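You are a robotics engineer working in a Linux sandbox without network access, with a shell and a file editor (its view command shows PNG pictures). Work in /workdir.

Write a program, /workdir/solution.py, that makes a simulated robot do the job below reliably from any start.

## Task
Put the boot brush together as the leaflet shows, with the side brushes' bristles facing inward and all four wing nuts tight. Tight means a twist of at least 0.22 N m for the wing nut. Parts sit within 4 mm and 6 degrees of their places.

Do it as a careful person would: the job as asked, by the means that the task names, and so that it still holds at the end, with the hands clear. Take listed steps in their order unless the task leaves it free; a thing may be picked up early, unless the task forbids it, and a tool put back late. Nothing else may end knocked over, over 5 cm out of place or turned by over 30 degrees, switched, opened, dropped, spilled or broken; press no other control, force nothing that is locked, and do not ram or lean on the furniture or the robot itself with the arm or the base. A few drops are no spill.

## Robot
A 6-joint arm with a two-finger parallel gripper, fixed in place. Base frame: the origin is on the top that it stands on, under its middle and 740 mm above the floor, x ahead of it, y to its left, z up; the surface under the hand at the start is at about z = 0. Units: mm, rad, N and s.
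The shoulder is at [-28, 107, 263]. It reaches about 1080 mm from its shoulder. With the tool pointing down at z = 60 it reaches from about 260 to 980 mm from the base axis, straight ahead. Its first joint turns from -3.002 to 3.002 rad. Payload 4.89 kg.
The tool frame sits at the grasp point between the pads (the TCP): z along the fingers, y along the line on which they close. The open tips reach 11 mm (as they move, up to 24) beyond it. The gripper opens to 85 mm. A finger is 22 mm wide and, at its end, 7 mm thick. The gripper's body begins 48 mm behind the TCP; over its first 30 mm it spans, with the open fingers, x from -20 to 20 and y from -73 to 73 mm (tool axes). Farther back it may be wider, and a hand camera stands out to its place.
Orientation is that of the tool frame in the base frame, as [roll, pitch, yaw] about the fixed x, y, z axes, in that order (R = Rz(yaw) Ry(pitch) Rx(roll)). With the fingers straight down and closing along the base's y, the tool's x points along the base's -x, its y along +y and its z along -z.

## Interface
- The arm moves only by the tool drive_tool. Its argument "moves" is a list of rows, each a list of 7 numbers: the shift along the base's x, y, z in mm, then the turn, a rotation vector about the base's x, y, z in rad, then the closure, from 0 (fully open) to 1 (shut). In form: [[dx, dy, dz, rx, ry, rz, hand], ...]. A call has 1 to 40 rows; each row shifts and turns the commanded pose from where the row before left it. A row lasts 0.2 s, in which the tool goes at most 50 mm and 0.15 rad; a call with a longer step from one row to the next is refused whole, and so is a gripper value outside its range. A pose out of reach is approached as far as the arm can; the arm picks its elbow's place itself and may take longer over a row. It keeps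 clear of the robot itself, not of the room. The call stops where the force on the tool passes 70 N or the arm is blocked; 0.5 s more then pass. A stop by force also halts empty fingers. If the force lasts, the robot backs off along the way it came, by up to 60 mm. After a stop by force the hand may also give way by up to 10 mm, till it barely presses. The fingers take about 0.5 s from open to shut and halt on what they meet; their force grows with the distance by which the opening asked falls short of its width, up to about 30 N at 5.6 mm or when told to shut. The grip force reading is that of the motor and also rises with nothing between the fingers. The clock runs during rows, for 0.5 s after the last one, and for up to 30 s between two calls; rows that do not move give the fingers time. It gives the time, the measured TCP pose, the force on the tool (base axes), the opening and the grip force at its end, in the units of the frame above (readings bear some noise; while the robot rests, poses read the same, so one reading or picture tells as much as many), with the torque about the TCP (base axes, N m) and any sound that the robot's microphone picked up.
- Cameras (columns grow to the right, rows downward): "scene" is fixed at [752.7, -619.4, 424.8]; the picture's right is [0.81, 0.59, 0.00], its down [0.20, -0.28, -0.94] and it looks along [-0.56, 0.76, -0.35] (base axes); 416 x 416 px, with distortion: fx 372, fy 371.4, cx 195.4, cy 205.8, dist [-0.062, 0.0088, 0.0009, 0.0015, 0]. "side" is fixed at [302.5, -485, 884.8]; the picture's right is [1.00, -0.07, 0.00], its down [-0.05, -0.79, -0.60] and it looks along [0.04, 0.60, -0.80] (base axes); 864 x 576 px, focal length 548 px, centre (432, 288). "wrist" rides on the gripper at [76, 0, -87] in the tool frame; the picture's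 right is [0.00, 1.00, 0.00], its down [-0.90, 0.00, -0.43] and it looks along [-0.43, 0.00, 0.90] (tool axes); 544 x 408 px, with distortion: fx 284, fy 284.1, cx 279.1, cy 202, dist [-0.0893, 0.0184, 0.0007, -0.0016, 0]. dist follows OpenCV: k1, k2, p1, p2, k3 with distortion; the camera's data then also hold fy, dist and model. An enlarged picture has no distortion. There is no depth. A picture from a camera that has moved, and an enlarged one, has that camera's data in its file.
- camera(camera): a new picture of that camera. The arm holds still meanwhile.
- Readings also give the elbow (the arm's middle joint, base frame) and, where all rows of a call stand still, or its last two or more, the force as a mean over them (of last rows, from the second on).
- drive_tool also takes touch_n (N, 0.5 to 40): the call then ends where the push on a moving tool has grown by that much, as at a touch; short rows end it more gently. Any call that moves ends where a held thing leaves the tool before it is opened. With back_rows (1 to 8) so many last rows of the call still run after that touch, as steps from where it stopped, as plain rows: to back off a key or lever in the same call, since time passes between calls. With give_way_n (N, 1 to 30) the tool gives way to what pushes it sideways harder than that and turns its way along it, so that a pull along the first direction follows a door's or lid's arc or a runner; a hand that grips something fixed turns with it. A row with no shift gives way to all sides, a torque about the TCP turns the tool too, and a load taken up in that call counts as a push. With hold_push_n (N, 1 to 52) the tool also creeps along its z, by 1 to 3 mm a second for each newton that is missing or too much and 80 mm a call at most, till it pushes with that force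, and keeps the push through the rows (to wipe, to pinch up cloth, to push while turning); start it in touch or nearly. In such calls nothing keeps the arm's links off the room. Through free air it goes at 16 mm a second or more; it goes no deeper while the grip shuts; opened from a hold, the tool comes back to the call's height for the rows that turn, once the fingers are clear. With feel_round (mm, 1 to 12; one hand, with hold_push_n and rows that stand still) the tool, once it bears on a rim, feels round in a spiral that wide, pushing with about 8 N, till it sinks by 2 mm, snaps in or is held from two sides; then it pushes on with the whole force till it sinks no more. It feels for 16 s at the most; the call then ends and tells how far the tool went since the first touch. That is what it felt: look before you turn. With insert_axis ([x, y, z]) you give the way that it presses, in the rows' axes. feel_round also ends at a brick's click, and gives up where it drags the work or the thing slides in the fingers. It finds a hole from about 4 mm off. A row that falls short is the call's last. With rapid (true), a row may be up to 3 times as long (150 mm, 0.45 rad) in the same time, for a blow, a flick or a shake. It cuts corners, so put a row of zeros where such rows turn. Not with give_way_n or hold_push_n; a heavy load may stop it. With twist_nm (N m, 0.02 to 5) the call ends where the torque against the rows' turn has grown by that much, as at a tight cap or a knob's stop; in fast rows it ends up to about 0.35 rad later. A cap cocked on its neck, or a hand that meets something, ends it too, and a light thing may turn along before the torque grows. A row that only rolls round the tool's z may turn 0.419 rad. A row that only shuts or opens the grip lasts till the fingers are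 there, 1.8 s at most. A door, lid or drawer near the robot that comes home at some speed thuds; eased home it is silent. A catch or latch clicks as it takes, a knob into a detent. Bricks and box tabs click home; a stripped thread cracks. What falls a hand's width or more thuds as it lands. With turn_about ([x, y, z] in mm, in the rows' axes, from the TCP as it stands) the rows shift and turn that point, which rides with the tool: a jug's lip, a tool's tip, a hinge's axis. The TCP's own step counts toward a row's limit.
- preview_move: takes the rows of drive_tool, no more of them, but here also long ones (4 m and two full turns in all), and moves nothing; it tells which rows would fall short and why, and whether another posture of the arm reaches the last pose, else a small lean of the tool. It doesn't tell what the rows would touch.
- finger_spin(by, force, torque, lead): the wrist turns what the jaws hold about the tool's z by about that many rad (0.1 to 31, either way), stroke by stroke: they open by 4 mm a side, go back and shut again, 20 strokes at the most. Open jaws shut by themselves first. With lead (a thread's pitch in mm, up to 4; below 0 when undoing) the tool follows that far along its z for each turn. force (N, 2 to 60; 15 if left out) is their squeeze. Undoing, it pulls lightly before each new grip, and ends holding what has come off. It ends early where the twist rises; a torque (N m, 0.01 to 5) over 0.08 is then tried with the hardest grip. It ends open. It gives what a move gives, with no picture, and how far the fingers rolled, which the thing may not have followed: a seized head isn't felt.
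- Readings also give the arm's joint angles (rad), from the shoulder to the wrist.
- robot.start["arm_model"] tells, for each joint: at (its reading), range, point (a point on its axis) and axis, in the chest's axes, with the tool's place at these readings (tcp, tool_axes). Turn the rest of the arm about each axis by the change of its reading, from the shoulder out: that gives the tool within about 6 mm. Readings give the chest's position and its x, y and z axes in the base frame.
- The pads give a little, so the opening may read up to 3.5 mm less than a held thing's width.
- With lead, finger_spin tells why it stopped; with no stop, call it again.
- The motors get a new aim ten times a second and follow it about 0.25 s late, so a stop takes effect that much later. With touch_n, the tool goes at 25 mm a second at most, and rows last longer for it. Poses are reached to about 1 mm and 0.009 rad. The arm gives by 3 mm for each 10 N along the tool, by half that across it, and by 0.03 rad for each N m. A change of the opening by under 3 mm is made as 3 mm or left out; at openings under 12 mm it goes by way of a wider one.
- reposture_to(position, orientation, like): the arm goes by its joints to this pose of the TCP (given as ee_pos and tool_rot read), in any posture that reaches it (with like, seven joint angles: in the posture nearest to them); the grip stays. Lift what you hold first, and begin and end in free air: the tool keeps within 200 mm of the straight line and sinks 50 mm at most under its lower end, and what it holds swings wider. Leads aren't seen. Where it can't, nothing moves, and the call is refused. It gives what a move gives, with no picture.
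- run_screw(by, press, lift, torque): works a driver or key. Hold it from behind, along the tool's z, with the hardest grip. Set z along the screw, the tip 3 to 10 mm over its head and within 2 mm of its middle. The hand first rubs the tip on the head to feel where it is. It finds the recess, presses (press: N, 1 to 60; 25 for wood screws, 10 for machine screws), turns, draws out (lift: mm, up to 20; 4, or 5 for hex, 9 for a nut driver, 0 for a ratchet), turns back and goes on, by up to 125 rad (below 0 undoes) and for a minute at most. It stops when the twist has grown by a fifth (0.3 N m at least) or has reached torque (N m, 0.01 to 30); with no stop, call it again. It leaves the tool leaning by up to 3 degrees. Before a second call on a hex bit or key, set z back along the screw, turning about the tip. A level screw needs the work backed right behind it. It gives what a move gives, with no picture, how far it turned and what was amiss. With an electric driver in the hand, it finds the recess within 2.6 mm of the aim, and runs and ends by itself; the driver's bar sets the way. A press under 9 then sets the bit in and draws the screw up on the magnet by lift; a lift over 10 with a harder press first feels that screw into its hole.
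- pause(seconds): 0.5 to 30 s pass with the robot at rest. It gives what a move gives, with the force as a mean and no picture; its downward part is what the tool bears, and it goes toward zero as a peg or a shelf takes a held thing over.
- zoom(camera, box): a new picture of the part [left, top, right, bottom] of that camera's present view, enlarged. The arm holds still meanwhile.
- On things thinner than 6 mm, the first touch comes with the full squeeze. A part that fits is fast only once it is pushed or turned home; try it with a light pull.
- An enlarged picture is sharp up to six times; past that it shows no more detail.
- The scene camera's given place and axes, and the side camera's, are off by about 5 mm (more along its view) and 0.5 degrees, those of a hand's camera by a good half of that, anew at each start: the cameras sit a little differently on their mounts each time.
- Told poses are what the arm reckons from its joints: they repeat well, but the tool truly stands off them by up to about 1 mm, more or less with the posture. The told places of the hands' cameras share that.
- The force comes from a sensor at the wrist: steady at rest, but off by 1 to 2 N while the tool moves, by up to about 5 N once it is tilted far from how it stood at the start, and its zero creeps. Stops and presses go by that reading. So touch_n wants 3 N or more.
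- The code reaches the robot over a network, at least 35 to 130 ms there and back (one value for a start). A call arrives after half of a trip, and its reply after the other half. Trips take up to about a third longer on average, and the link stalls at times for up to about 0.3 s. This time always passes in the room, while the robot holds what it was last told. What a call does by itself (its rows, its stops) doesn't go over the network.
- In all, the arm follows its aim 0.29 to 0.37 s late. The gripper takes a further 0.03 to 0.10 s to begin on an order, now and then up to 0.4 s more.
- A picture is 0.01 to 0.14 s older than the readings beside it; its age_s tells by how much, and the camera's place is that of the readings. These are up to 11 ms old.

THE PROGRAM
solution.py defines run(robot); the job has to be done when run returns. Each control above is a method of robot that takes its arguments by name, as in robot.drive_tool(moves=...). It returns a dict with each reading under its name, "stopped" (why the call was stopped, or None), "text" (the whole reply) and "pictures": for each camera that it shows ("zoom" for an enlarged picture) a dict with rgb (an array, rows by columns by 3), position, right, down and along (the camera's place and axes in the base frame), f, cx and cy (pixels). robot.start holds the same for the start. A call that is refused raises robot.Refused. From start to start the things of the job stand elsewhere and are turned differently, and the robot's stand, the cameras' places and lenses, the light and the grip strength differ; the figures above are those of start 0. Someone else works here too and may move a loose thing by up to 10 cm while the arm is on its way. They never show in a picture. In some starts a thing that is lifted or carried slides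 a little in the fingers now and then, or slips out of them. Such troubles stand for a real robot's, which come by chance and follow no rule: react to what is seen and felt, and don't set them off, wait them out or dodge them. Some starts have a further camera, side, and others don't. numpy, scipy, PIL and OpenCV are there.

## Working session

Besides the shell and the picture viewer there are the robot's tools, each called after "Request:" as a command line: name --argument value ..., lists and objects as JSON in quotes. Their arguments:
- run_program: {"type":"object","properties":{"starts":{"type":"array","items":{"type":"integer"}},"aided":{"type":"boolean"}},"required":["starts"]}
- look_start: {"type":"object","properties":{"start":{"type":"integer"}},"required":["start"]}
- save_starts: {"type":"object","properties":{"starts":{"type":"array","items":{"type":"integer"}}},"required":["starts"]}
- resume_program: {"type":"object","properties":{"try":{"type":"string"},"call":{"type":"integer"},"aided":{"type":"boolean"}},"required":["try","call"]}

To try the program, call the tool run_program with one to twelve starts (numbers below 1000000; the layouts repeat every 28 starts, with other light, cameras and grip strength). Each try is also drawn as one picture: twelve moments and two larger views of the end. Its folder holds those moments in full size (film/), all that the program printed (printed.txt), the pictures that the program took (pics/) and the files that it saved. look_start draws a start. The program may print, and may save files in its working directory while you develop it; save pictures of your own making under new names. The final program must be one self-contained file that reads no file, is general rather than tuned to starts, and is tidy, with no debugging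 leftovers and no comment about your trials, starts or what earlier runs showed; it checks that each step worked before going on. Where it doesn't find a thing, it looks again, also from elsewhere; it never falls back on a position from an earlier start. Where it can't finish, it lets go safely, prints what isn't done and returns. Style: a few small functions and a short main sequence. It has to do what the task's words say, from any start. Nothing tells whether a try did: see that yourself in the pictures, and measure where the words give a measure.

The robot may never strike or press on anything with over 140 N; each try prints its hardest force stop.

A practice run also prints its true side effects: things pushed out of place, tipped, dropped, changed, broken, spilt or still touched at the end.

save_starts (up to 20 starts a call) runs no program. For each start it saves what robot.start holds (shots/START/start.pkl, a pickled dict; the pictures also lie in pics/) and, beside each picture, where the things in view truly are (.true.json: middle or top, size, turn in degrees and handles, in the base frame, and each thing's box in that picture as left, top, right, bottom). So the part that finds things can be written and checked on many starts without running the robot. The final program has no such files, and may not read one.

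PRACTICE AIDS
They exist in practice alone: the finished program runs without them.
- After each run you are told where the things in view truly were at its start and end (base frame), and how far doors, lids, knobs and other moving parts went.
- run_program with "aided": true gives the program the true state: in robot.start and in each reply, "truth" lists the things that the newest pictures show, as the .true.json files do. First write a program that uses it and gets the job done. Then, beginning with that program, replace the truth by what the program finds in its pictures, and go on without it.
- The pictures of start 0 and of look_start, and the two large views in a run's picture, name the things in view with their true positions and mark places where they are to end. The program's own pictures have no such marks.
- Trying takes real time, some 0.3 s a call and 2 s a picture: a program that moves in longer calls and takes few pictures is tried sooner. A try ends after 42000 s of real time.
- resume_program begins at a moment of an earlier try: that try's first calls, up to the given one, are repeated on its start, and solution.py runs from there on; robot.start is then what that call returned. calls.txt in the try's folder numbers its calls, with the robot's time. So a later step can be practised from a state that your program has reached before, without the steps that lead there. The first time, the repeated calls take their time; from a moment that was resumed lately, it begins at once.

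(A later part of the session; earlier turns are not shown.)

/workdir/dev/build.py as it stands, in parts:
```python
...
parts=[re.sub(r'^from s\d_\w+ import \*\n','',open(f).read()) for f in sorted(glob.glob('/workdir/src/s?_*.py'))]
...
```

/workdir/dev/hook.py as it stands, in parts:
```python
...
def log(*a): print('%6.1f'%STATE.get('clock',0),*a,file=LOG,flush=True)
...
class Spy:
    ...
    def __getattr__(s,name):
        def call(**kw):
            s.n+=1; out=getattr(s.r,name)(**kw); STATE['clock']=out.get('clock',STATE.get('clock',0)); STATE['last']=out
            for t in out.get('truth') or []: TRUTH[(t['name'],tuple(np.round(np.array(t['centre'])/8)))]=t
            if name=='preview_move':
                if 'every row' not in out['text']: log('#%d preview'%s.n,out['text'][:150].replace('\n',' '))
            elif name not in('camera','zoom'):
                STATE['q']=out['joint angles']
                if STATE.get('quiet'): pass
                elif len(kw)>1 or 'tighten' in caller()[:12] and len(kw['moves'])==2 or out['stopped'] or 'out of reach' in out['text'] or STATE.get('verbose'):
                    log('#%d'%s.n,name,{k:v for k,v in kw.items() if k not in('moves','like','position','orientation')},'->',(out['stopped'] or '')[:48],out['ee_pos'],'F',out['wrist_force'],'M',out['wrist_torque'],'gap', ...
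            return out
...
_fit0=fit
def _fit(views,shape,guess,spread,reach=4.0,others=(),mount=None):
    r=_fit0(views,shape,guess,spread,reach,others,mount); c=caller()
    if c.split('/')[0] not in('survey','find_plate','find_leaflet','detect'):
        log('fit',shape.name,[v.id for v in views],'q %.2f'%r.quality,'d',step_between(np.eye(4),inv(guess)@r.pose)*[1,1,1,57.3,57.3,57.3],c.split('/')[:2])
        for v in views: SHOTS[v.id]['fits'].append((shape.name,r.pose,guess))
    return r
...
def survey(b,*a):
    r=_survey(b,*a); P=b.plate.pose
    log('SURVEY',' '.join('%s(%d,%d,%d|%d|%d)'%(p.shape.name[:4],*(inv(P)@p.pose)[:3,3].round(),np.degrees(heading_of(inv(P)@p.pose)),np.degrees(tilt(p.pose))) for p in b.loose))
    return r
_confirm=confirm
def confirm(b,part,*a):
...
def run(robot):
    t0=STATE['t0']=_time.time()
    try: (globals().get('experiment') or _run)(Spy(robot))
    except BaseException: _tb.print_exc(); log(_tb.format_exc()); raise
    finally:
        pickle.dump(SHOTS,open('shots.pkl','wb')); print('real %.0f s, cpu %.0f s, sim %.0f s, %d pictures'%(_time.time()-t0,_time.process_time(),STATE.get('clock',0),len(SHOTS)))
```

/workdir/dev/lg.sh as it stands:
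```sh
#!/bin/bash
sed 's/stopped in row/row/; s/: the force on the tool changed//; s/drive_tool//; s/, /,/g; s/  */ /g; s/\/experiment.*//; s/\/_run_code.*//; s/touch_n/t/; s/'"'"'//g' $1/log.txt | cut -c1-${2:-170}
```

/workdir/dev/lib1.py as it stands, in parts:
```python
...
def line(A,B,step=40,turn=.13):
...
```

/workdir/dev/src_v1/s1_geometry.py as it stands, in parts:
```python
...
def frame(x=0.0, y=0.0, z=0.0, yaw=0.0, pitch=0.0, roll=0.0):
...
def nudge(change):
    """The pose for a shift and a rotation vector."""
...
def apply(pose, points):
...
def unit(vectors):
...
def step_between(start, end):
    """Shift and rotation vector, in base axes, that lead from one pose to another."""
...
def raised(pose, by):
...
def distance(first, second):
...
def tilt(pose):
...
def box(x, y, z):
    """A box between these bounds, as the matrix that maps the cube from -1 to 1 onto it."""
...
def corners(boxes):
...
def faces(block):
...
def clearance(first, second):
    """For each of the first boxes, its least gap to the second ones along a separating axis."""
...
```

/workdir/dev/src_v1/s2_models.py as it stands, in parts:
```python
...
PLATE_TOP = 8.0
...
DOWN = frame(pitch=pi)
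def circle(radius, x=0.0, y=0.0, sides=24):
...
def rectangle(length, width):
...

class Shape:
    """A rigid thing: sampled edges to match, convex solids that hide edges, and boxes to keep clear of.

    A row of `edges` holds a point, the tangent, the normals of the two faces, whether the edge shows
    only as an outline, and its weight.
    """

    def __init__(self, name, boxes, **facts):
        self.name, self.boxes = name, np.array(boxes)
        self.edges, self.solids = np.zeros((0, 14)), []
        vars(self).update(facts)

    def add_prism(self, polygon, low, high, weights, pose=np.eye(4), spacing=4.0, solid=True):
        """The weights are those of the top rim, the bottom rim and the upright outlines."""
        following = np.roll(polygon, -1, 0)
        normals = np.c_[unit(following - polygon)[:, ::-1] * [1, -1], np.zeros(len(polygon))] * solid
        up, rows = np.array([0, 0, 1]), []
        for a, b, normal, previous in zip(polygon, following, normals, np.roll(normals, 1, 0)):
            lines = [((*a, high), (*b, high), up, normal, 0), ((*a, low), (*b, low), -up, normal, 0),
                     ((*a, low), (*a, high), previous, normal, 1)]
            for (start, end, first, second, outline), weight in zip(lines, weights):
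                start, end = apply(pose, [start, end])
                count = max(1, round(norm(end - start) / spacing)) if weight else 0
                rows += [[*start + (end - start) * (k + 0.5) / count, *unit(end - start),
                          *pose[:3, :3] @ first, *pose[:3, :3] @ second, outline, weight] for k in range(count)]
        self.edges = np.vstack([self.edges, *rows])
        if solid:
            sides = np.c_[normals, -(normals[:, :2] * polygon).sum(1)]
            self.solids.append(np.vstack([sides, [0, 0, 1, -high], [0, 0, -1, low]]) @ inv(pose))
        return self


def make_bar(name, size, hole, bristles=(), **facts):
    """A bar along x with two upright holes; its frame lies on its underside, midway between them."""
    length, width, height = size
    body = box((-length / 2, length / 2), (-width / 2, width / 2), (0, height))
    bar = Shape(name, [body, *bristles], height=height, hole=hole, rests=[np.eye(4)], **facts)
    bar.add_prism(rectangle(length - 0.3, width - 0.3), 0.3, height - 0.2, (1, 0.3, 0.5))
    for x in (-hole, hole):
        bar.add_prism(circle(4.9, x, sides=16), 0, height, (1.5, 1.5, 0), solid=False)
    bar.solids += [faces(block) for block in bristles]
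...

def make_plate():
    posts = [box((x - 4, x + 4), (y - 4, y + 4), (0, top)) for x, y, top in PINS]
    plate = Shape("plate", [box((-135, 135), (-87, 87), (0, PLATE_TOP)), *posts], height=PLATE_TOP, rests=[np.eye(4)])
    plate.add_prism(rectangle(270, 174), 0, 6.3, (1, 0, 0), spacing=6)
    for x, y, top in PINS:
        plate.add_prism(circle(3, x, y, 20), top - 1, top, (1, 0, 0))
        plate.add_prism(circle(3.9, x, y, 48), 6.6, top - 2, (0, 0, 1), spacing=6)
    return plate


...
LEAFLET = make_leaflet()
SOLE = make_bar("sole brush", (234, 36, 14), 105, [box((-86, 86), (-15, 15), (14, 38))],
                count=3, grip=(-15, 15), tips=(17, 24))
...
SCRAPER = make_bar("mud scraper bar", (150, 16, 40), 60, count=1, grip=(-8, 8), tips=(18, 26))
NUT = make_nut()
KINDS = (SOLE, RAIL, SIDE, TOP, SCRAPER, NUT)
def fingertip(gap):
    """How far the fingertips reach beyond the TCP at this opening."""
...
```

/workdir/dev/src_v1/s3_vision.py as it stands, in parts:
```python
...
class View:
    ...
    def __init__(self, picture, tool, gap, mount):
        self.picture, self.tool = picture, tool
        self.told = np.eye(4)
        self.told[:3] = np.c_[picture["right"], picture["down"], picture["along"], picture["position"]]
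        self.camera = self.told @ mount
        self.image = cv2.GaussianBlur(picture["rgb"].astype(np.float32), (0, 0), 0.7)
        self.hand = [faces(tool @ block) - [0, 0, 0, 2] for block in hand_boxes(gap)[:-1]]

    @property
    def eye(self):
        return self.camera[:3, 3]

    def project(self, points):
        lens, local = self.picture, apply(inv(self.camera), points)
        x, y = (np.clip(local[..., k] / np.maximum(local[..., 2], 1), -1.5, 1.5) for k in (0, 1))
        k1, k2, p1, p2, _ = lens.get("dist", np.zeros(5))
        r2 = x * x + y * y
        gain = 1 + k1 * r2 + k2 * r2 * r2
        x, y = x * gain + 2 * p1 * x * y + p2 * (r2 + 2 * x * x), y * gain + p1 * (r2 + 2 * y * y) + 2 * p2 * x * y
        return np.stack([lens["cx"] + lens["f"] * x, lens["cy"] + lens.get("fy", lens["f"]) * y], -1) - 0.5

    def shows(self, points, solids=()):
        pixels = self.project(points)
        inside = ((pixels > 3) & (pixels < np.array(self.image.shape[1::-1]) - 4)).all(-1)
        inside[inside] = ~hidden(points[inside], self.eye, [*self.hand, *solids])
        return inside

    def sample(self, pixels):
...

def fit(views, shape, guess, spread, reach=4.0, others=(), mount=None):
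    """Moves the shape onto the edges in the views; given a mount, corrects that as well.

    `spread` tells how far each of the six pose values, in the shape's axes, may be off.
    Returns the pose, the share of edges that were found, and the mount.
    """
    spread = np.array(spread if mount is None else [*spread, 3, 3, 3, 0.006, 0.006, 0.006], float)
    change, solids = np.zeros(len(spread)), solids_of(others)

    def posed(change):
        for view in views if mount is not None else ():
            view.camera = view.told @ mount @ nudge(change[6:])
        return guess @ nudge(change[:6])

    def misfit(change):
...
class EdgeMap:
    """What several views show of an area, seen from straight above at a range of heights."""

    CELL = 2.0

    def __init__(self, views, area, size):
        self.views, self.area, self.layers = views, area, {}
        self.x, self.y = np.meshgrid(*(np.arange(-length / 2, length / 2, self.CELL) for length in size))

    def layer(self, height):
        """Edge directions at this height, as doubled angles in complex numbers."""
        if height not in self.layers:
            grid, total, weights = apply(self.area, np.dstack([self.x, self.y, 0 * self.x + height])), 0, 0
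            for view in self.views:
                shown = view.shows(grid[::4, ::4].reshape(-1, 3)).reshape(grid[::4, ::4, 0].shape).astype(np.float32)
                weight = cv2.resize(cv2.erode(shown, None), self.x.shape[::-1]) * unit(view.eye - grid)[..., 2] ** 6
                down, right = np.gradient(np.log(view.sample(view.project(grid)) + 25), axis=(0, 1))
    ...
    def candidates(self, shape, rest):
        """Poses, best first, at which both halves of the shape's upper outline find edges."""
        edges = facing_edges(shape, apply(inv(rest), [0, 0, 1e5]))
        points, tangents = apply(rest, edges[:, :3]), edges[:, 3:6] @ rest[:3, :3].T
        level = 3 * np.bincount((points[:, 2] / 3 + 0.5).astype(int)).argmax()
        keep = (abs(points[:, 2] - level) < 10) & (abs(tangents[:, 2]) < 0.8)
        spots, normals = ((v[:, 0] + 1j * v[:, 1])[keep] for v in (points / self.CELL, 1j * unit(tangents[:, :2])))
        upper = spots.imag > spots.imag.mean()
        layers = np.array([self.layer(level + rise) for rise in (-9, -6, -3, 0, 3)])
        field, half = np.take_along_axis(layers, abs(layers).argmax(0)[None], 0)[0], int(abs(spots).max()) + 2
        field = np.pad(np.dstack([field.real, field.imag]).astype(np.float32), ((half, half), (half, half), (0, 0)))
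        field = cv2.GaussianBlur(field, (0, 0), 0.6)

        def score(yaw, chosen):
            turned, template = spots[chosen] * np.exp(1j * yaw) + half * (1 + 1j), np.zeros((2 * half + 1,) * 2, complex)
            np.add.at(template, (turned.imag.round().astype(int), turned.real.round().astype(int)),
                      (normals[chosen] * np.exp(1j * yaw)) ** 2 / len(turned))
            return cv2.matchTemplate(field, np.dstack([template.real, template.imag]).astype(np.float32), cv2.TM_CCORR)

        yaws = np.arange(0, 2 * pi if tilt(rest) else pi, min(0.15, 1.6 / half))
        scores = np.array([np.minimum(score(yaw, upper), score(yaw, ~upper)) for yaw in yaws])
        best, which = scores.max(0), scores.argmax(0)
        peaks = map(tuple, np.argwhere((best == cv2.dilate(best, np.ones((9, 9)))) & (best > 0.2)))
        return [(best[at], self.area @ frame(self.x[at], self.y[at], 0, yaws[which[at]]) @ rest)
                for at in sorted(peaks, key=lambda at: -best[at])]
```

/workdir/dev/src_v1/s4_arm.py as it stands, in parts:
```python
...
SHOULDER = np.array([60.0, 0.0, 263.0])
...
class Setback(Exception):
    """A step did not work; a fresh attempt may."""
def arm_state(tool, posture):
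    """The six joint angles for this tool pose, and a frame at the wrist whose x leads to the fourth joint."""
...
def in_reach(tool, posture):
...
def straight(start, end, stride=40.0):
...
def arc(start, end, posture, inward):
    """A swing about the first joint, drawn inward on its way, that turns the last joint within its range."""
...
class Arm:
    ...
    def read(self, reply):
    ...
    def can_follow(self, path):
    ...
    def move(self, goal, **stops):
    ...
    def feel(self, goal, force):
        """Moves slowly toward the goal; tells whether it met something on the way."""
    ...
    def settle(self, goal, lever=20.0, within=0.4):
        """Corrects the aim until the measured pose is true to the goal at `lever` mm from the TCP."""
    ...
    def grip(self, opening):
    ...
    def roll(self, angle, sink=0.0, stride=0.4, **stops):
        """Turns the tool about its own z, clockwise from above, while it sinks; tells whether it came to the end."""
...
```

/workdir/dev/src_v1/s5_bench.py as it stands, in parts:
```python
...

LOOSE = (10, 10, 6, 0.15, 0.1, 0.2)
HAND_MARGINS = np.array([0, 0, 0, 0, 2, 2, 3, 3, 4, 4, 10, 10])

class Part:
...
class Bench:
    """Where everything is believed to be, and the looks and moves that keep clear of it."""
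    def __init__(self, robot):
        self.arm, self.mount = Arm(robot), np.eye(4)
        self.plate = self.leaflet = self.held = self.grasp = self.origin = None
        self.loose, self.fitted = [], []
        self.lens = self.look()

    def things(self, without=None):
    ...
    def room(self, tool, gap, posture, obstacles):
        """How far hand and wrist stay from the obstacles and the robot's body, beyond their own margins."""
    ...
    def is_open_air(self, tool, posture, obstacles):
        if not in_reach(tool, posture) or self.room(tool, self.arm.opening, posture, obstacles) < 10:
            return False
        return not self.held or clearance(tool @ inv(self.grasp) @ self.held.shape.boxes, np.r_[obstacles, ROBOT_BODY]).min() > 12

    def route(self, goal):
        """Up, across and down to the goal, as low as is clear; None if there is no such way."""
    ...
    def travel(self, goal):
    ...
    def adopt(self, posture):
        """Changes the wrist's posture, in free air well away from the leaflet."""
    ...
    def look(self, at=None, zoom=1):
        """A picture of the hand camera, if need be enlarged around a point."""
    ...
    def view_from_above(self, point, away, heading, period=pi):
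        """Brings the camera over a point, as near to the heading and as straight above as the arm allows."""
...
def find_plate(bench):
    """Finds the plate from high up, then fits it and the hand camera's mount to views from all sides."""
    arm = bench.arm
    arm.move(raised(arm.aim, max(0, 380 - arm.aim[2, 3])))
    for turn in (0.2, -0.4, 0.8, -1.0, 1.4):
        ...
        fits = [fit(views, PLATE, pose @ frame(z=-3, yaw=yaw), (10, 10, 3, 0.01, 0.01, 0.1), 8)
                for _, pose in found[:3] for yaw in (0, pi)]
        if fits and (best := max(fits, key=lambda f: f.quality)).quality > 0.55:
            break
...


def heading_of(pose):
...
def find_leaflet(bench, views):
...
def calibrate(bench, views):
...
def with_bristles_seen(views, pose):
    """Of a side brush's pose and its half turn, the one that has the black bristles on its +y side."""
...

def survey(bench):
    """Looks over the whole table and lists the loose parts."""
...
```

```bash
cd /workdir; python3 - <<'E'
import re
def sub(f,a,b,n=1):
    s=open(f).read(); assert s.count(a)>=1,(f,a); open(f,'w').write(s.replace(a,b) if n==0 else s.replace(a,b,n))
f='src/s2_models.py'
s=open(f).read()
a=s.index('class Shape:'); b=s.index('def make_plate')
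s=s[:a]+'''class Shape:
    """A rigid thing: sampled edges to match, convex solids that hide edges, boxes to keep clear of, ways to rest.

    A row of `edges` holds a point, the tangent, the normals of the two faces, whether the edge shows
    only as an outline, and its weight.
    """

    def __init__(self, name, boxes, **facts):
        self.name, self.boxes = name, np.array(boxes)
        self.edges, self.hull, self.solids, self.rests = np.zeros((0, 14)), np.zeros((0, 3)), [], []
        vars(self).update(facts)

    def add_prism(self, polygon, low, high, weights, pose=np.eye(4), spacing=4.0, solid=True):
        """The weights are those of the top rim, the bottom rim and the upright outlines."""
        following = np.roll(polygon, -1, 0)
        normals = np.c_[unit(following - polygon)[:, ::-1] * [1, -1], np.zeros(len(polygon))] * solid
        up, rows = np.array([0, 0, 1]), []
        for a, b, normal, previous in zip(polygon, following, normals, np.roll(normals, 1, 0)):
            lines = [((*a, high), (*b, high), up, normal, 0), ((*a, low), (*b, low), -up, normal, 0),
                     ((*a, low), (*a, high), previous, normal, 1)]
            for (start, end, first, second, outline), weight in zip(lines, weights):
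                start, end = apply(pose, [start, end])
                count = max(1, round(norm(end - start) / spacing)) if weight else 0
                rows += [[*start + (end - start) * (k + 0.5) / count, *unit(end - start),
                          *pose[:3, :3] @ first, *pose[:3, :3] @ second, outline, weight] for k in range(count)]
        self.edges = np.vstack([self.edges, *rows])
        self.hull = np.vstack([self.hull, apply(pose, [(*point, z) for point in polygon for z in (low, high)])])
        if solid:
            sides = np.c_[normals, -(normals[:, :2] * polygon).sum(1)]
            self.solids.append(np.vstack([sides, [0, 0, 1, -high], [0, 0, -1, low]]) @ inv(pose))
        return self

    def add_rest(self, turn, grip, tips, tip_over=0.0):
        """A way to lie on a flat top.

        `grip` is its extent along the top's y where fingers take it, `tips` are heights for the fingertips,
        and `tip_over` is the roll about the top's x after which it falls on toward upright.
        """
        self.rests.append(SimpleNamespace(pose=self.grounded(turn), middle=np.mean(grip), width=np.ptp(grip),
                                          tips=tips, tip_over=tip_over))
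        return self

    def grounded(self, pose):
        return raised(pose, -apply(pose, self.hull)[:, 2].min())


def make_bar(name, count, size, hole, bristles=()):
    """A bar along x with two upright holes; its frame lies on its underside, midway between them."""
    length, width, height = size
    body = box((-length / 2, length / 2), (-width / 2, width / 2), (0, height))
    bar = Shape(name, [body, *bristles], count=count, height=height, hole=hole)
    bar.add_prism(rectangle(length - 0.3, width - 0.3), 0.3, height - 0.2, (1, 0.3, 0.5))
    for x in (-hole, hole):
        bar.add_prism(circle(4.9, x, sides=16), 0, height, (1.5, 1.5, 0), solid=False)
    bar.solids += [faces(block) for block in bristles]
    bar.hull = corners(bar.boxes)
    return bar


def make_nut():
    """The wings spread along x; the frame lies on the underside of the hub."""
    nut = Shape("wing nut", [box((-8.3, 8.3), (-8.3, 8.3), (0, 12.5)), box((-20.3, 20.3), (-1.8, 1.8), (4.5, 20.5))],
                count=4, height=12.5, hole=0)
    nut.add_prism(circle(8.3, sides=36), 0.3, 12.2, (1, 1, 1), spacing=1.5)
    nut.add_prism(circle(4.4), 0, 12.5, (1, 1, 0), solid=False)
    wing = np.array([(8.3, 3), (13.7, 4.5), (20.3, 13), (20, 19.5), (17.65, 20.5), (13.7, 20.2), (8.3, 12.85)])
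    for yaw in (0, pi):
        nut.add_prism(wing, -1.75, 1.75, (1, 1, 1), frame(yaw=yaw, roll=pi / 2), spacing=1.5)
    nut.add_rest(np.eye(4), (-8.4, 8.4), (3.5,))
    for spin in (-0.33, 0.33):
        nut.add_rest(frame(roll=pi / 2) @ frame(yaw=spin), (-17.4, 0), (1.5,), -0.92)
    return nut.add_rest(frame(roll=2.255), (-24, 4), (1.5,), -0.5)


'''+s[b:]
s=s.replace('''*posts], height=PLATE_TOP, rests=[np.eye(4)])''','*posts])')
a=s.index('SOLE = make_bar'); b=s.index('NUT = make_nut()')
s=s[:a]+'''SOLE = make_bar("sole brush", 3, (234, 36, 14), 105, [box((-86, 86), (-15, 15), (14, 38))])
SOLE.add_rest(np.eye(4), (-15, 15), (17, 24))
RAIL = make_bar("spacer rail", 2, (136, 28, 30), 48).add_rest(np.eye(4), (-14, 14), (16, 22))
SIDE = make_bar("side brush", 2, (136, 24, 45), 48, [box((-62, 62), (12, 42), (4, 41))])
SIDE.add_rest(np.eye(4), (-12, 42), (18, 29))
TOP = make_bar("top bar", 2, (136, 28, 12), 48).add_rest(np.eye(4), (-14, 14), (2.5,))
SCRAPER = make_bar("mud scraper bar", 1, (150, 16, 40), 60).add_rest(np.eye(4), (-8, 8), (18, 26))
'''+s[b:]
open(f,'w').write(s)

f='src/s3_vision.py'
sub(f,'''def fit(views, shape, guess, spread, reach=4.0, others=(), mount=None):
    """Moves the shape onto the edges in the views; given a mount, corrects that as well.

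    `spread` tells how far each of the six pose values, in the shape's axes, may be off.
    Returns the pose, the share of edges that were found, and the mount.
    """
''','''def fit(views, shape, guess, spread, reach=4.0, others=(), pivot=None, mount=None):
    """Moves the shape onto the edges in the views; given a mount, corrects that as well.

    `spread` tells how far it may shift along and turn about the axes of the pivot, or else its own.
    Returns the pose, the share of edges that were found, and the mount.
    """
    pivot = guess if pivot is None else pivot
''')
sub(f,'return guess @ nudge(change[:6])','return pivot @ nudge(change[:6]) @ inv(pivot) @ guess')
sub(f,'''    CELL = 2.0

    def __init__(self, views, area, size):
        self.views, self.area, self.layers = views, area, {}
        self.x, self.y = np.meshgrid(*(np.arange(-length / 2, length / 2, self.CELL) for length in size))
''','''    def __init__(self, views, area, size, cell=2.0):
        self.views, self.area, self.cell, self.layers = views, area, cell, {}
        self.x, self.y = np.meshgrid(*(np.arange(-length / 2, length / 2, cell) for length in size))
''')
sub(f,'self.CELL','self.cell')
sub(f,'''[(best[at], self.area @ frame(self.x[at], self.y[at], 0, yaws[which[at]]) @ rest)
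''','''[self.area @ frame(self.x[at], self.y[at], 0, yaws[which[at]]) @ rest
''')
f='src/s5_bench.py'
sub(f,'for _, pose in found[:3]','for pose in found[:3]')
sub(f,'''    @property
    def middle(self):
        return corners(self.boxes).mean(0)
''','''    @property
    def middle(self):
        return corners(self.boxes).mean(0)

    @property
    def bottom(self):
        return apply(self.pose, self.shape.hull)[:, 2].min()

    @property
    def rest(self):
        return max(self.shape.rests, key=lambda rest: rest.pose[2, :3] @ self.pose[2, :3])
''')
sub(f,'self.held = self.grasp = self.origin = None','self.held = None')
s=open(f).read()
s=s[:s.index('def survey(bench)')]+'''def fit_loose(views, shape, guess, others=(), reach=7.0):
    """Fits a part that rests as level as guessed, unless the pictures clearly show it tilted."""
    pivot = frame(*Part(shape, guess).middle)
    level = fit(views, shape, guess, (10, 10, 6, 0.002, 0.002, 0.2), reach, others, pivot)
    tilted = fit(views, shape, level.pose, (10, 10, 6, 0.15, 0.15, 0.2), reach, others, pivot)
    best = tilted if tilted.quality > level.quality + 0.06 else level
    return best.quality, Part(shape, best.pose)


def survey(bench):
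    """Looks over the whole table and lists the loose parts."""
    plate, views = bench.plate.pose, []
    for x, y in ((-290, 90), (-290, -70), (-290, -230), (0, -150), (0, 30), (290, 90), (290, -70), (290, -230), (270, -360)):
        bench.view_from_above(apply(plate, [x, y, 20]), 290, heading_of(plate) + pi / 2)
        views.append(bench.look())
    edge_map, found = EdgeMap(views, plate @ frame(0, -100), (960, 720)), []
    for shape in KINDS:
        for rest in shape.rests if shape.count > sum(part.shape is shape for part in bench.fitted) else ():
            for guess in edge_map.candidates(shape, rest.pose)[:shape.count + 10]:
                found.append(fit_loose(views, shape, with_bristles_seen(views, guess) if shape is SIDE else guess))
    bench.loose = []
    for quality, part in sorted(found, key=lambda item: -item[0]):
        wanted = part.shape.count > sum(other.shape is part.shape for other in bench.things())
        taken = np.concatenate([other.boxes for other in bench.things()])
        if wanted and quality > (0.4 if part.shape is NUT else 0.62) and clearance(part.boxes, taken).min() > -5:
            bench.loose.append(part)
    return views
'''
s=s.replace('LOOSE = (10, 10, 6, 0.15, 0.1, 0.2)\n','').replace('inv(self.grasp) @','inv(self.held.grasp) @')
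open(f,'w').write(s)
E
cat > src/s6_handling.py <<'E'
from s5_bench import *
# ---------------------------------------------------------------- picking up and putting down

def inspect(bench, part):
    """Measures a loose part in two close views; a wing nut may have rolled and is searched for around its place."""
    shape, views, heading = part.shape, [], heading_of(part.pose)
    for sign in (-1, 1):
        if shape is NUT:
            bench.view_from_above(part.middle + apply(frame(yaw=heading), [0, sign * 70, 0]), 120, heading)
            views.append(bench.look(part.middle, 3))
        else:
            bench.view_from_above(part.middle + apply(frame(yaw=heading), [sign * 40, sign * 20, 0]), 150, heading + pi / 2)
            views.append(bench.look())
    guesses, others = [part.pose], bench.things(part)
    if shape is NUT:
        edge_map = EdgeMap(views, frame(*part.middle[:2], part.bottom + 3), (100, 100), 1.0)
        guesses += [raised(guess, -3) for rest in shape.rests for guess in edge_map.candidates(shape, rest.pose)[:3]]
    taken = np.concatenate([other.boxes for other in others])
    quality, found = max((fit_loose(views, shape, guess, others, 4) for guess in guesses),
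                         key=lambda item: item[0] - (clearance(item[1].boxes, taken).min() < -8))
    if quality < (0.45 if shape is NUT else 0.55):
        raise Setback(f"the {shape.name} is no longer where it was")
    part.pose = with_bristles_seen(views, found.pose) if shape is SIDE else found.pose


def grasps_of(shape, rest, leans):
    """Tool poses in the frame of a part that rests this way, best first."""
    grasps, offsets = [], np.arange(-5, 6) / 7 if shape.hole else [0]
    for offset, turn, lean, tip in product(offsets, (0, pi), leans, rest.tips):
        tips = frame(offset * shape.hole, rest.middle, tip + 11 * abs(np.sin(lean)), turn, lean)
        cost = abs(offset) + 1.5 * abs(lean) + (tip - rest.tips[0]) / 30
        grasps.append((cost, inv(rest.pose) @ tips @ frame(z=fingertip(rest.width)) @ DOWN))
    return [grasp for _, grasp in sorted(grasps, key=lambda item: item[0])]


def way_in(tool, rise):
    """The tool pose from which the open fingers come down onto a thing, square to their closing line."""
    closing = tool[:3, 1]
    return frame(*rise * unit([0, 0, 1] - closing[2] * closing)) @ tool


def choose_plan(bench, part, targets, grasps, width, most_roll=pi):
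    """A grasp and a target with which the hand fits at both ends, with the hand brought near; None if there is none."""
    obstacles = bench.obstacles(part)
    for (play, least), posture in product(((8, 1.5), (5, 0.5), (3, -0.5)), (bench.arm.posture, -bench.arm.posture)):
        def usable(tool, gap, least):
            return (all(in_reach(way_in(tool, rise), posture) for rise in (0, 60, max(60, 190 - tool[2, 3])))
                    and min(bench.room(tool, opening, posture, obstacles) for opening in (gap, width)) > least)

        plans = ((grasp, target) for grasp in grasps if usable(part.pose @ grasp, width + 2 * play, least)
                 for target in targets if arm_state(target @ grasp, posture)[0][5] < most_roll and usable(target @ grasp, width + 4, 0))
        for _, (grasp, target) in zip(range(5), plans):
            bench.adopt(posture)
            bench.arm.grip(width + 2 * play)
            pick, place = part.pose @ grasp, target @ grasp
            if route := bench.route(way_in(pick, 50)):
                up, over = (raised(tool, max(0, 180 - tool[2, 3])) for tool in (pick, place))
                if bench.arm.can_follow([*route, pick, up, *arc(up, over, posture, 0), *straight(over, place)]):
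                    bench.arm.run(route)
                    part.grasp, part.width = grasp, width
                    return target
    return None


def pick_up(bench, part, slack=3.0):
    """From the pose above it: a last look, then feels down, grips and lifts."""
    arm, shape = bench.arm, part.shape
    view = bench.look(part.middle, 3 if shape is NUT else 1)
    result = fit([view], shape, part.pose, (1.5, 1.5, 0.01, 0.002, 0.002, 0.03), 2.5, bench.things(part), frame(*part.middle))
    if result.quality < (0.4 if shape is NUT else 0.5):
        raise Setback(f"the {shape.name} has moved")
    part.pose = part.origin = result.pose
    tool = part.pose @ part.grasp
    arm.settle(way_in(tool, 45), within=0.8)
    if arm.feel(tool, 5):
        if distance(arm.pose, tool) > 2.5:
            raise Setback(f"the fingers met something beside the {shape.name}")
        tool = raised(tool, arm.pose[2, 3] + 1 - tool[2, 3])
    arm.settle(tool, within=0.6)
    if abs(arm.grip(0) - part.width) > slack:
        raise Setback(f"the fingers missed the {shape.name}")
    part.grasp = part.grasp @ nudge(step_between(np.eye(4), inv(part.pose @ part.grasp) @ arm.pose) * [1, 0, 1, 0, 1, 0])
    bench.held, part.width = part, arm.gap
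    arm.move(way_in(tool, 50))


def let_go(bench):
    arm, part = bench.arm, bench.held
    part.pose, bench.held = arm.pose @ inv(part.grasp), None
    arm.grip(part.width + 4)
    arm.feel(way_in(arm.aim, 25), 15)
    arm.move(way_in(arm.aim, 35))


def set_down(bench, target):
    arm, tool = bench.arm, target @ bench.held.grasp
    bench.travel(raised(tool, 45))
    arm.move(raised(tool, 10))
    arm.feel(raised(tool, -12), 4)
    arm.move(raised(arm.aim, 2 * abs(tool[2, 1])))
    let_go(bench)


def free_places(bench, part, pose):
    """Places on the board, nearest first, at which the part, in this pose above them, is well apart from the others."""
    others = np.concatenate([other.boxes for other in bench.things(part)])
    spots = [bench.plate.pose @ frame(x, y) for x in (-320, -260, -200, -70, 0, 70, 200, 260, 320) for y in (-155, -90, -20, 50)]
    poses = [spot @ frame(yaw=yaw * pi / 4) @ pose
             for spot in sorted(spots, key=lambda spot: distance(spot, part.pose)) for yaw in range(8)]
    return [pose for pose in poses if clearance(pose @ part.shape.boxes, others).min() > 25
            and 290 < norm((pose[:3, 3] - SHOULDER)[:2]) < 520]


def by_distance(bench, shape, seat):
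    return sorted((part for part in bench.loose if part.shape is shape), key=lambda part: distance(part.pose, bench.plate.pose @ seat))
E
cat > src/s7_nuts.py <<'E'
from s6_handling import *
E
cat > src/s8_main.py <<'E'
from s7_nuts import *
def confirm(): pass
E
python3 - <<'E'
f='/workdir/dev/hook.py'
s=open(f).read()
s=s.replace("def _fit(views,shape,guess,spread,reach=4.0,others=(),mount=None):\n    r=_fit0(views,shape,guess,spread,reach,others,mount)","def _fit(views,shape,guess,*a,**k):\n    r=_fit0(views,shape,guess,*a,**k)")
s=s.replace("not in('survey','find_plate','find_leaflet','detect')","not in('survey','find_plate','find_leaflet','detect','fit_loose')")
s=s.replace("except BaseException: _tb.print_exc(); log(_tb.format_exc()); raise","except Exception as e: log(_tb.format_exc()); print('CRASH',repr(e)[:100])")
s=s.replace("_confirm=confirm",'''def pstr(b,p):
    P=inv(b.plate.pose); return '%s(%d,%d,%.1f|%d|%d)'%(p.shape.name[:4],*apply(P,p.middle)[:2].round(),p.bottom-9,np.degrees(heading_of(P@p.pose)),np.degrees(tilt(p.pose)))
_inspect=inspect
def inspect(b,part):
    n=len(SHOTS); _inspect(b,part); log('INSPECT',pstr(b,part),'shots',n)
    for x in SHOTS[n:]: x['fits'].append((part.shape.name,part.pose,part.pose))
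_confirm=confirm''')
s=s.replace("' '.join('%s(%d,%d,%d|%d|%d)'%(p.shape.name[:4],*(inv(P)@p.pose)[:3,3].round(),np.degrees(heading_of(inv(P)@p.pose)),np.degrees(tilt(p.pose))) for p in b.loose)","' '.join(pstr(b,p) for p in b.loose)")
s=s.replace("if 'every row' not in out['text']: log(","if 'every row' not in out['text'] and STATE.get('clock')!=STATE.get('pv'): STATE['pv']=STATE.get('clock'); log(")
open(f,'w').write(s)
E
cat > dev/e10.py <<'E'
def squeeze(b,nut):
    arm=b.arm
    h=np.arctan2(nut.pose[1,2],nut.pose[0,2])
    for posture,turn in product((arm.posture,-arm.posture),(0,pi)):
        tool=frame(*apply(nut.pose,[0,0,11])[:2],nut.bottom+0.8+fingertip(36),h+turn)@DOWN
        if in_reach(tool,posture) and b.room(tool,50,posture,b.obstacles(nut))>0:
            b.adopt(posture); arm.grip(48); b.travel(raised(tool,40)); arm.settle(raised(tool,25),within=.8)
            arm.feel(raised(tool,-4),4); arm.move(raised(arm.aim,1.4))
            gaps=[]
            for o in (42,38,34,30,26,22):
                gaps.append(arm.grip(o))
                arm.move(raised(arm.aim,fingertip(o-4)-fingertip(o)))
            log('gaps',gaps)
            arm.grip(50); arm.move(raised(tool,45)); return
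    raise Setback('no squeeze')
def vtilt(b,nut):
    rest=nut.rest
    pose=raised(NUT.grounded(frame(roll=rest.tip_over)@rest.pose),5)
    t=choose_plan(b,nut,free_places(b,nut,pose),grasps_of(NUT,rest,(0,)),rest.width)
    if t is None: raise Setback('no plan')
    pick_up(b,nut,20); log('gap',b.arm.gap); b.look(nut.middle+[0,0,50],3)
    set_down(b,t)
    nut.pose=frame(*t[:2,3],9,heading_of(t))
def experiment(robot):
    b=Bench(robot); views=find_plate(b); calibrate(b,views); find_leaflet(b,views+survey(b))
    for k,nut in enumerate([p for p in b.loose if p.shape is NUT and tilt(p.pose)>.5]):
        try:
            inspect(b,nut)
            for m in ((squeeze,squeeze,vtilt),(vtilt,vtilt,squeeze))[k%2]:
                if tilt(nut.pose)<.5: break
                log('METHOD',m.__name__)
                try: m(b,nut)
                except Setback:
                    b.held=None; b.arm.grip(50); b.arm.move(raised(b.arm.aim,60))
                inspect(b,nut)
        except Setback: pass
E
python3 dev/build.py hook e10
```

```text
930 lines
```

Request:
run_program --starts '[6,7,8,27]'

```text
start 6: the program ran to its end; ended at 253 s after 161 calls; force stops 0; side effects: none; picture: runs/015_start6/film.png
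truly, at the start (base frame, mm): mud scraper bar middle [239.0, -393.0, 29.0], turned 88.0 degrees; sole brush middle [247.0, -70.0, 28.0], turned -90.0 degrees; sole brush middle [233.0, 175.0, 28.0], turned -90.0 degrees; sole brush middle [152.0, -311.0, 24.0], turned -67.0 degrees; spacer rail middle [425.0, 120.0, 24.0], turned -90.0 degrees; side brush middle [425.0, 200.0, 32.0], turned -90.0 degrees; top bar middle [425.0, 280.0, 15.0], turned -90.0 degrees; spacer rail middle [425.0, -260.0, 24.0], turned -90.0 degrees; side brush middle [520.0, -328.0, 31.0], turned 84.0 degrees; top bar middle [458.0, -428.0, 15.0], turned -99.0 degrees; wing nut middle [290.0, 306.0, 18.0], turned 122.0 degrees; wing nut middle [319.0, 246.0, 18.0], turned 175.0 degrees; wing nut middle [281.0, 176.0, 18.0], turned -87.0 degrees; wing nut middle [305.0, 120.0, 19.0], turned 0.0 degrees; boot brush leaflet middle [625.0, -70.0, 133.0], turned -90.0 degrees; boot brush plate middle [395.0, -70.0, 67.0], turned -90.0 degrees
truly, at the end (base frame, mm): mud scraper bar middle [239.0, -393.0, 29.0], turned 88.0 degrees; sole brush middle [247.0, -70.0, 28.0], turned -90.0 degrees; sole brush middle [233.0, 175.0, 28.0], turned -90.0 degrees; sole brush middle [152.0, -311.0, 24.0], turned -67.0 degrees; spacer rail middle [425.0, 120.0, 24.0], turned -90.0 degrees; side brush middle [425.0, 200.0, 32.0], turned -90.0 degrees; top bar middle [425.0, 280.0, 15.0], turned -90.0 degrees; spacer rail middle [425.0, -260.0, 24.0], turned -90.0 degrees; side brush middle [520.0, -328.0, 30.0], turned 84.0 degrees; top bar middle [458.0, -428.0, 15.0], turned -99.0 degrees; wing nut middle [274.0, 306.0, 17.0], turned 166.0 degrees; wing nut middle [321.0, 245.0, 17.0], turned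 175.0 degrees; wing nut middle [302.0, 176.0, 19.0], turned -111.0 degrees; wing nut middle [305.0, 120.0, 19.0], turned 0.0 degrees; blue work board middle [355.0, -70.0, 5.0], turned -90.0 degrees; boot brush plate middle [395.0, -70.0, 67.0], turned -90.0 degrees
real 396 s, cpu 86 s, sim 253 s, 35 pictures

start 7: the program ran to its end; ended at 149 s after 96 calls; force stops 0; side effects: none; picture: runs/015_start7/film.png
truly, at the start (base frame, mm): mud scraper bar middle [456.0, -25.0, 29.0], turned -45.0 degrees; sole brush middle [224.0, 125.0, 28.0], turned -45.0 degrees; sole brush middle [41.0, 288.0, 28.0], turned -45.0 degrees; sole brush middle [367.0, -104.0, 26.0], turned 115.0 degrees; spacer rail middle [216.0, 385.0, 24.0], turned -45.0 degrees; side brush middle [159.0, 442.0, 32.0], turned -45.0 degrees; top bar middle [103.0, 499.0, 15.0], turned -45.0 degrees; spacer rail middle [484.0, 117.0, 24.0], turned -45.0 degrees; side brush middle [541.0, 60.0, 32.0], turned 135.0 degrees; top bar middle [598.0, 4.0, 15.0], turned -45.0 degrees; wing nut middle [-1.0, 430.0, 18.0], turned -143.0 degrees; wing nut middle [50.0, 398.0, 18.0], turned 70.0 degrees; wing nut middle [92.0, 339.0, 19.0], turned 45.0 degrees; wing nut middle [153.0, 299.0, 18.0], turned -179.0 degrees; boot brush leaflet middle [559.0, 334.0, 133.0], turned -47.0 degrees; boot brush plate middle [329.0, 230.0, 67.0], turned -45.0 degrees
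truly, at the end (base frame, mm): mud scraper bar middle [456.0, -25.0, 29.0], turned -45.0 degrees; sole brush middle [224.0, 125.0, 28.0], turned -45.0 degrees; sole brush middle [41.0, 289.0, 28.0], turned -45.0 degrees; sole brush middle [366.0, -104.0, 26.0], turned 115.0 degrees; spacer rail middle [216.0, 385.0, 24.0], turned -45.0 degrees; side brush middle [159.0, 442.0, 32.0], turned -45.0 degrees; top bar middle [103.0, 499.0, 15.0], turned -45.0 degrees; spacer rail middle [484.0, 117.0, 24.0], turned -45.0 degrees; side brush middle [541.0, 60.0, 32.0], turned 135.0 degrees; top bar middle [598.0, 4.0, 15.0], turned -45.0 degrees; wing nut middle [1.0, 431.0, 17.0], turned -144.0 degrees; wing nut middle [51.0, 401.0, 17.0], turned 70.0 degrees; wing nut middle [92.0, 339.0, 19.0], turned 45.0 degrees; wing nut middle [150.0, 302.0, 17.0], turned -173.0 degrees; blue work board middle [301.0, 202.0, 5.0], turned -45.0 degrees; boot brush plate middle [329.0, 230.0, 67.0], turned -45.0 degrees
real 269 s, cpu 65 s, sim 149 s, 21 pictures

start 8: the program ran to its end; ended at 344 s after 237 calls; force stops 0; side effects: none; picture: runs/015_start8/film.png
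truly, at the start (base frame, mm): mud scraper bar middle [456.0, -25.0, 29.0], turned -45.0 degrees; sole brush middle [224.0, 125.0, 28.0], turned -45.0 degrees; sole brush middle [41.0, 288.0, 28.0], turned -45.0 degrees; sole brush middle [386.0, -151.0, 26.0], turned 48.0 degrees; spacer rail middle [216.0, 385.0, 24.0], turned -45.0 degrees; side brush middle [159.0, 442.0, 32.0], turned -45.0 degrees; top bar middle [103.0, 499.0, 15.0], turned -45.0 degrees; spacer rail middle [479.0, 109.0, 24.0], turned 129.0 degrees; side brush middle [597.0, 92.0, 32.0], turned 131.0 degrees; top bar middle [544.0, -15.0, 15.0], turned -150.0 degrees; wing nut middle [32.0, 430.0, 18.0], turned -18.0 degrees; wing nut middle [-68.0, 296.0, 9.0], turned 79.0 degrees; wing nut middle [100.0, 350.0, 18.0], turned -178.0 degrees; wing nut middle [163.0, 310.0, 18.0], turned -51.0 degrees
truly, at the end (base frame, mm): mud scraper bar middle [456.0, -25.0, 29.0], turned -45.0 degrees; sole brush middle [224.0, 125.0, 28.0], turned -45.0 degrees; sole brush middle [41.0, 289.0, 28.0], turned -45.0 degrees; sole brush middle [386.0, -151.0, 26.0], turned 48.0 degrees; spacer rail middle [216.0, 385.0, 24.0], turned -45.0 degrees; side brush middle [159.0, 442.0, 32.0], turned -45.0 degrees; top bar middle [103.0, 499.0, 15.0], turned -45.0 degrees; spacer rail middle [479.0, 109.0, 24.0], turned 128.0 degrees; side brush middle [597.0, 92.0, 32.0], turned 131.0 degrees; top bar middle [544.0, -15.0, 15.0], turned -150.0 degrees; wing nut middle [36.0, 452.0, 19.0], turned -54.0 degrees; wing nut middle [-76.0, 301.0, 8.0], turned 130.0 degrees; wing nut middle [95.0, 332.0, 19.0], turned -126.0 degrees; wing nut middle [162.0, 310.0, 17.0], turned -51.0 degrees; boot brush plate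 middle [329.0, 230.0, 67.0], turned -45.0 degrees; blue work board middle [301.0, 202.0, 5.0], turned -45.0 degrees
real 489 s, cpu 95 s, sim 344 s, 43 pictures

start 27: the program ran to its end; ended at 281 s after 158 calls; force stops 0; side effects: none; picture: runs/015_start27/film.png
truly, at the start (base frame, mm): mud scraper bar middle [489.0, -49.0, 29.0], turned 121.0 degrees; sole brush middle [224.0, 125.0, 28.0], turned -45.0 degrees; sole brush middle [41.0, 288.0, 28.0], turned -45.0 degrees; sole brush middle [332.0, -112.0, 25.0], turned -98.0 degrees; spacer rail middle [216.0, 385.0, 24.0], turned -45.0 degrees; side brush middle [173.0, 441.0, 32.0], turned 146.0 degrees; top bar middle [103.0, 498.0, 15.0], turned -45.0 degrees; spacer rail middle [484.0, 117.0, 24.0], turned -45.0 degrees; side brush middle [562.0, 86.0, 32.0], turned 148.0 degrees; top bar middle [598.0, 3.0, 15.0], turned -45.0 degrees; wing nut middle [-6.0, 430.0, 18.0], turned -138.0 degrees; wing nut middle [30.0, 384.0, 18.0], turned -111.0 degrees; wing nut middle [79.0, 344.0, 18.0], turned 10.0 degrees; wing nut middle [131.0, 300.0, 19.0], turned 45.0 degrees; boot brush leaflet middle [491.0, 392.0, 133.0], turned -45.0 degrees; boot brush plate middle [329.0, 230.0, 67.0], turned -45.0 degrees
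truly, at the end (base frame, mm): mud scraper bar middle [489.0, -49.0, 29.0], turned 121.0 degrees; sole brush middle [224.0, 125.0, 28.0], turned -45.0 degrees; sole brush middle [41.0, 288.0, 28.0], turned -45.0 degrees; sole brush middle [332.0, -112.0, 25.0], turned -98.0 degrees; spacer rail middle [216.0, 385.0, 24.0], turned -45.0 degrees; side brush middle [173.0, 441.0, 32.0], turned 146.0 degrees; top bar middle [103.0, 498.0, 15.0], turned -45.0 degrees; spacer rail middle [484.0, 117.0, 24.0], turned -45.0 degrees; side brush middle [562.0, 86.0, 32.0], turned 148.0 degrees; top bar middle [598.0, 3.0, 15.0], turned -45.0 degrees; wing nut middle [10.0, 415.0, 19.0], turned -115.0 degrees; wing nut middle [31.0, 386.0, 17.0], turned -111.0 degrees; wing nut middle [452.0, -97.0, 17.0], turned 135.0 degrees; wing nut middle [131.0, 301.0, 19.0], turned 45.0 degrees; blue work board middle [301.0, 201.0, 5.0], turned -45.0 degrees; boot brush plate middle [329.0, 230.0, 67.0], turned -45.0 degrees
real 422 s, cpu 85 s, sim 280 s, 37 pictures
```

```bash
cd /workdir; for s in 6 7 8 27; do echo == $s; dev/lg.sh runs/015_start$s 120 | grep -v "preview\|let_go\|reposture\|fit plate\|SURVEY" | sed 's/ M \[[^]]*\]//'; done
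```

```text
== 6
 95.6 INSPECT wing(-246,-112,-1.0|2|89) shots 15
 95.6 METHOD squeeze
 118.2 #57 {t: 4} -> row 8 [281.2,176.7,30.5] F [0.5,0.7,0.1] gap 48.1 squeeze
 122.3 #61 {} -> row 1: the held thing left the tool; [280.4,176.4,32.7] F [1.8,0.0,2.0] gap 38.3 gr
 132.2 gaps [42.1,38.3,33.2,30.5,26.5,22.4]
 145.7 INSPECT wing(-245,-92,-0.1|159|0) shots 17
 156.6 INSPECT wing(-373,-103,-0.2|-147|89) shots 19
 156.6 METHOD vtilt
 156.6 SETBACK no plan vtilt
 166.9 INSPECT wing(-373,-104,-0.2|-147|89) shots 21
 166.9 METHOD vtilt
 166.9 SETBACK no plan vtilt
 177.3 INSPECT wing(-373,-104,-0.7|-147|89) shots 23
 177.3 METHOD squeeze
 190.3 #110 {t: 4} -> row 7 [292.5,304.4,30.6] F [0.6,1.0,0.6] gap 47.5 squeeze
 194.9 #114 {} -> row 1: the held thing left the tool; [292.6,304.1,34.5] F [0.6,0.5,0.9] gap 38.9 g
 205.6 gaps [42.4,38.9,32.7,30.5,25.9,21.3]
 214.5 INSPECT wing(-374,-121,-0.3|-104|89) shots 25
 222.8 INSPECT wing(-313,-73,-0.9|-94|89) shots 27
 222.8 METHOD squeeze
 222.8 SETBACK no squeeze squeeze
 232.4 INSPECT wing(-313,-73,-0.7|-94|89) shots 29
 232.4 METHOD squeeze
 232.4 SETBACK no squeeze squeeze
 241.9 INSPECT wing(-314,-73,-0.6|-94|89) shots 31
 241.9 METHOD vtilt
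 241.9 SETBACK no plan vtilt
 252.6 INSPECT wing(-314,-73,-0.4|-94|89) shots 33
== 7
 87.0 INSPECT wing(-172,-77,-0.8|-135|89) shots 15
 87.0 METHOD squeeze
 97.7 #55 {t: 4} -> [153.8,298.7,30.5] F [-0.4,0.1,1.0] gap 48.0 squeeze
 103.2 #59 {} -> row 1: the held thing left the tool; [153.8,299.0,32.2] F [-6.8,-2.9,21.7] gap 35.1 
 103.7 #60 {} -> row 1: the held thing left the tool; [154.2,299.4,32.4] F [-0.2,0.1,0.8] gap 37.7 
 103.7 SETBACK a move ended early (row 1: the held thing left the tool; the commanded pose is now the measured one) sque
 112.6 INSPECT wing(-175,-78,-0.6|-127|89) shots 17
 112.6 METHOD squeeze
 122.3 #73 {t: 4} -> row 8 [150.4,300.7,30.1] F [0.6,-0.3,0.9] gap 49.6 squeeze
 135.6 gaps [42.0,40.5,40.5,40.5,40.5,40.5]
 144.5 INSPECT wing(-175,-78,-0.7|-128|89) shots 19
 144.5 METHOD vtilt
 144.5 SETBACK no plan vtilt
 149.4 #96 {} -> [113.1,266.0,156.9] F [-0.4,0.4,0.5] gap 50.0 experiment
 149.4 SETBACK a move ended early (out of reach) experiment
 149.4 SETBACK there is no clear way travel/adopt/view_from_above/inspect/inspect
 149.4 SETBACK there is no clear way travel/adopt/view_from_above/inspect/inspect
== 8
 91.1 INSPECT wing(-327,-235,-9.4|124|90) shots 15
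 91.1 METHOD squeeze
 103.0 #54 {t: 4} -> row 8 [-67.6,296.2,21.4] F [-0.1,1.2,0.8] gap 48.1 squeeze
 116.3 gaps [42.2,41.4,41.4,41.4,41.4,41.4]
 125.2 INSPECT wing(-326,-237,-9.5|124|90) shots 17
 125.2 METHOD squeeze
 137.4 #80 {t: 4} -> row 8 [-68.1,292.5,21.4] F [-0.3,0.5,1.3] gap 47.7 squeeze
 141.6 #84 {} -> row 1: the held thing left the tool; [-68.2,292.6,23.4] F [-0.3,0.5,-0.3] gap 38.1
 152.1 gaps [42.5,38.1,34.8,30.0,25.9,21.8]
 161.1 INSPECT wing(-336,-237,-9.1|175|89) shots 19
 161.1 METHOD vtilt
 161.1 SETBACK no plan vtilt
 171.6 INSPECT wing(-336,-237,-9.3|174|89) shots 21
 179.2 INSPECT wing(-173,-59,-0.1|-5|89) shots 23
 179.2 METHOD vtilt
 179.2 SETBACK no plan vtilt
 189.2 INSPECT wing(-173,-60,-0.1|-5|89) shots 25
 189.2 METHOD vtilt
 189.2 SETBACK no plan vtilt
 198.8 INSPECT wing(-173,-60,-0.1|-5|89) shots 27
 198.8 METHOD squeeze
 210.6 #136 {t: 4} -> row 8 [162.6,309.7,30.3] F [-0.1,-0.4,0.3] gap 47.4 squeeze
 225.0 gaps [42.2,40.3,40.3,40.3,40.3,40.3]
 233.7 INSPECT wing(-174,-60,-0.7|-6|89) shots 29
 242.0 INSPECT wing(-244,-76,-0.6|-133|90) shots 31
 242.0 METHOD squeeze
 253.8 #168 {t: 4} -> row 8 [103.1,350.7,30.6] F [0.2,0.6,3.3] gap 47.4 squeeze
 262.2 #176 {} -> row 1: the held thing left the tool; [103.0,350.7,33.0] F [0.6,0.9,-0.1] gap 29.2 g
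 267.4 gaps [42.2,40.3,40.3,29.2,26.3,22.6]
 276.1 INSPECT wing(-238,-93,-0.3|98|0) shots 33
 287.6 INSPECT wing(-349,-66,-0.7|27|89) shots 35
 287.6 METHOD vtilt
 287.6 SETBACK no plan vtilt
 297.6 INSPECT wing(-349,-66,-0.6|27|89) shots 37
 297.6 METHOD vtilt
 297.6 SETBACK no plan vtilt
 307.6 INSPECT wing(-349,-66,-0.4|27|89) shots 39
 307.6 METHOD squeeze
 320.0 #216 {t: 4} -> row 8 [34.7,428.8,30.3] F [0.2,0.7,1.8] gap 47.4 squeeze
 324.4 #220 {} -> row 1: the held thing left the tool; [35.1,428.8,32.0] F [0.5,-0.2,0.3] gap 38.5 gr
 335.2 gaps [42.5,38.5,34.4,30.3,26.3,22.6]
 344.1 INSPECT wing(-364,-50,-0.6|159|0) shots 41
== 27
 89.7 INSPECT wing(-259,-95,0.1|55|89) shots 15
 89.7 METHOD squeeze
 89.7 SETBACK no squeeze squeeze
 99.4 INSPECT wing(-259,-96,-0.0|55|90) shots 17
 99.4 METHOD squeeze
 99.4 SETBACK no squeeze squeeze
 108.6 INSPECT wing(-259,-95,0.4|55|89) shots 19
 108.6 METHOD vtilt
 114.7 fit wing nut [21] q 0.74 d [ 0.18 -0.01 -0.05 -0.04 -0.95 -0. ] [pick_up,vtilt]
 119.7 #73 {t: 5} -> [83.2,346.3,35.3] F [-0.5,0.6,0.4] gap 23.3 pick_up/vtilt
 124.7 gap 17.0
 137.7 #84 {t: 4} -> row 5 [434.2,-117.9,35.8] F [-1.2,-4.2,0.8] gap 17.0 set_down/vtilt
 156.9 INSPECT wing(319,-146,-0.6|-179|89) shots 23
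 181.1 INSPECT wing(-320,-99,-0.4|-65|89) shots 25
 181.1 METHOD vtilt
 181.1 SETBACK no plan vtilt
 199.3 INSPECT wing(-320,-99,-0.5|-65|89) shots 27
 199.3 METHOD vtilt
 199.3 SETBACK no plan vtilt
 217.6 INSPECT wing(-320,-99,-0.8|-65|89) shots 29
 217.6 METHOD squeeze
 217.6 SETBACK no squeeze squeeze
 235.8 INSPECT wing(-320,-99,-0.2|-65|89) shots 31
 246.7 INSPECT wing(-377,-93,-0.1|-93|89) shots 33
 246.7 METHOD squeeze
 258.8 #137 {t: 4} -> row 8 [-4.4,432.4,30.6] F [-0.3,-0.8,-0.3] gap 47.4 squeeze
 265.1 #143 {} -> row 1: the held thing left the tool; [-3.7,432.7,33.8] F [1.2,-0.1,1.2] gap 34.0 g
 272.0 gaps [42.2,39.6,34.0,30.3,26.3,22.6]
 280.5 INSPECT wing(-357,-95,-0.1|109|0) shots 35
```

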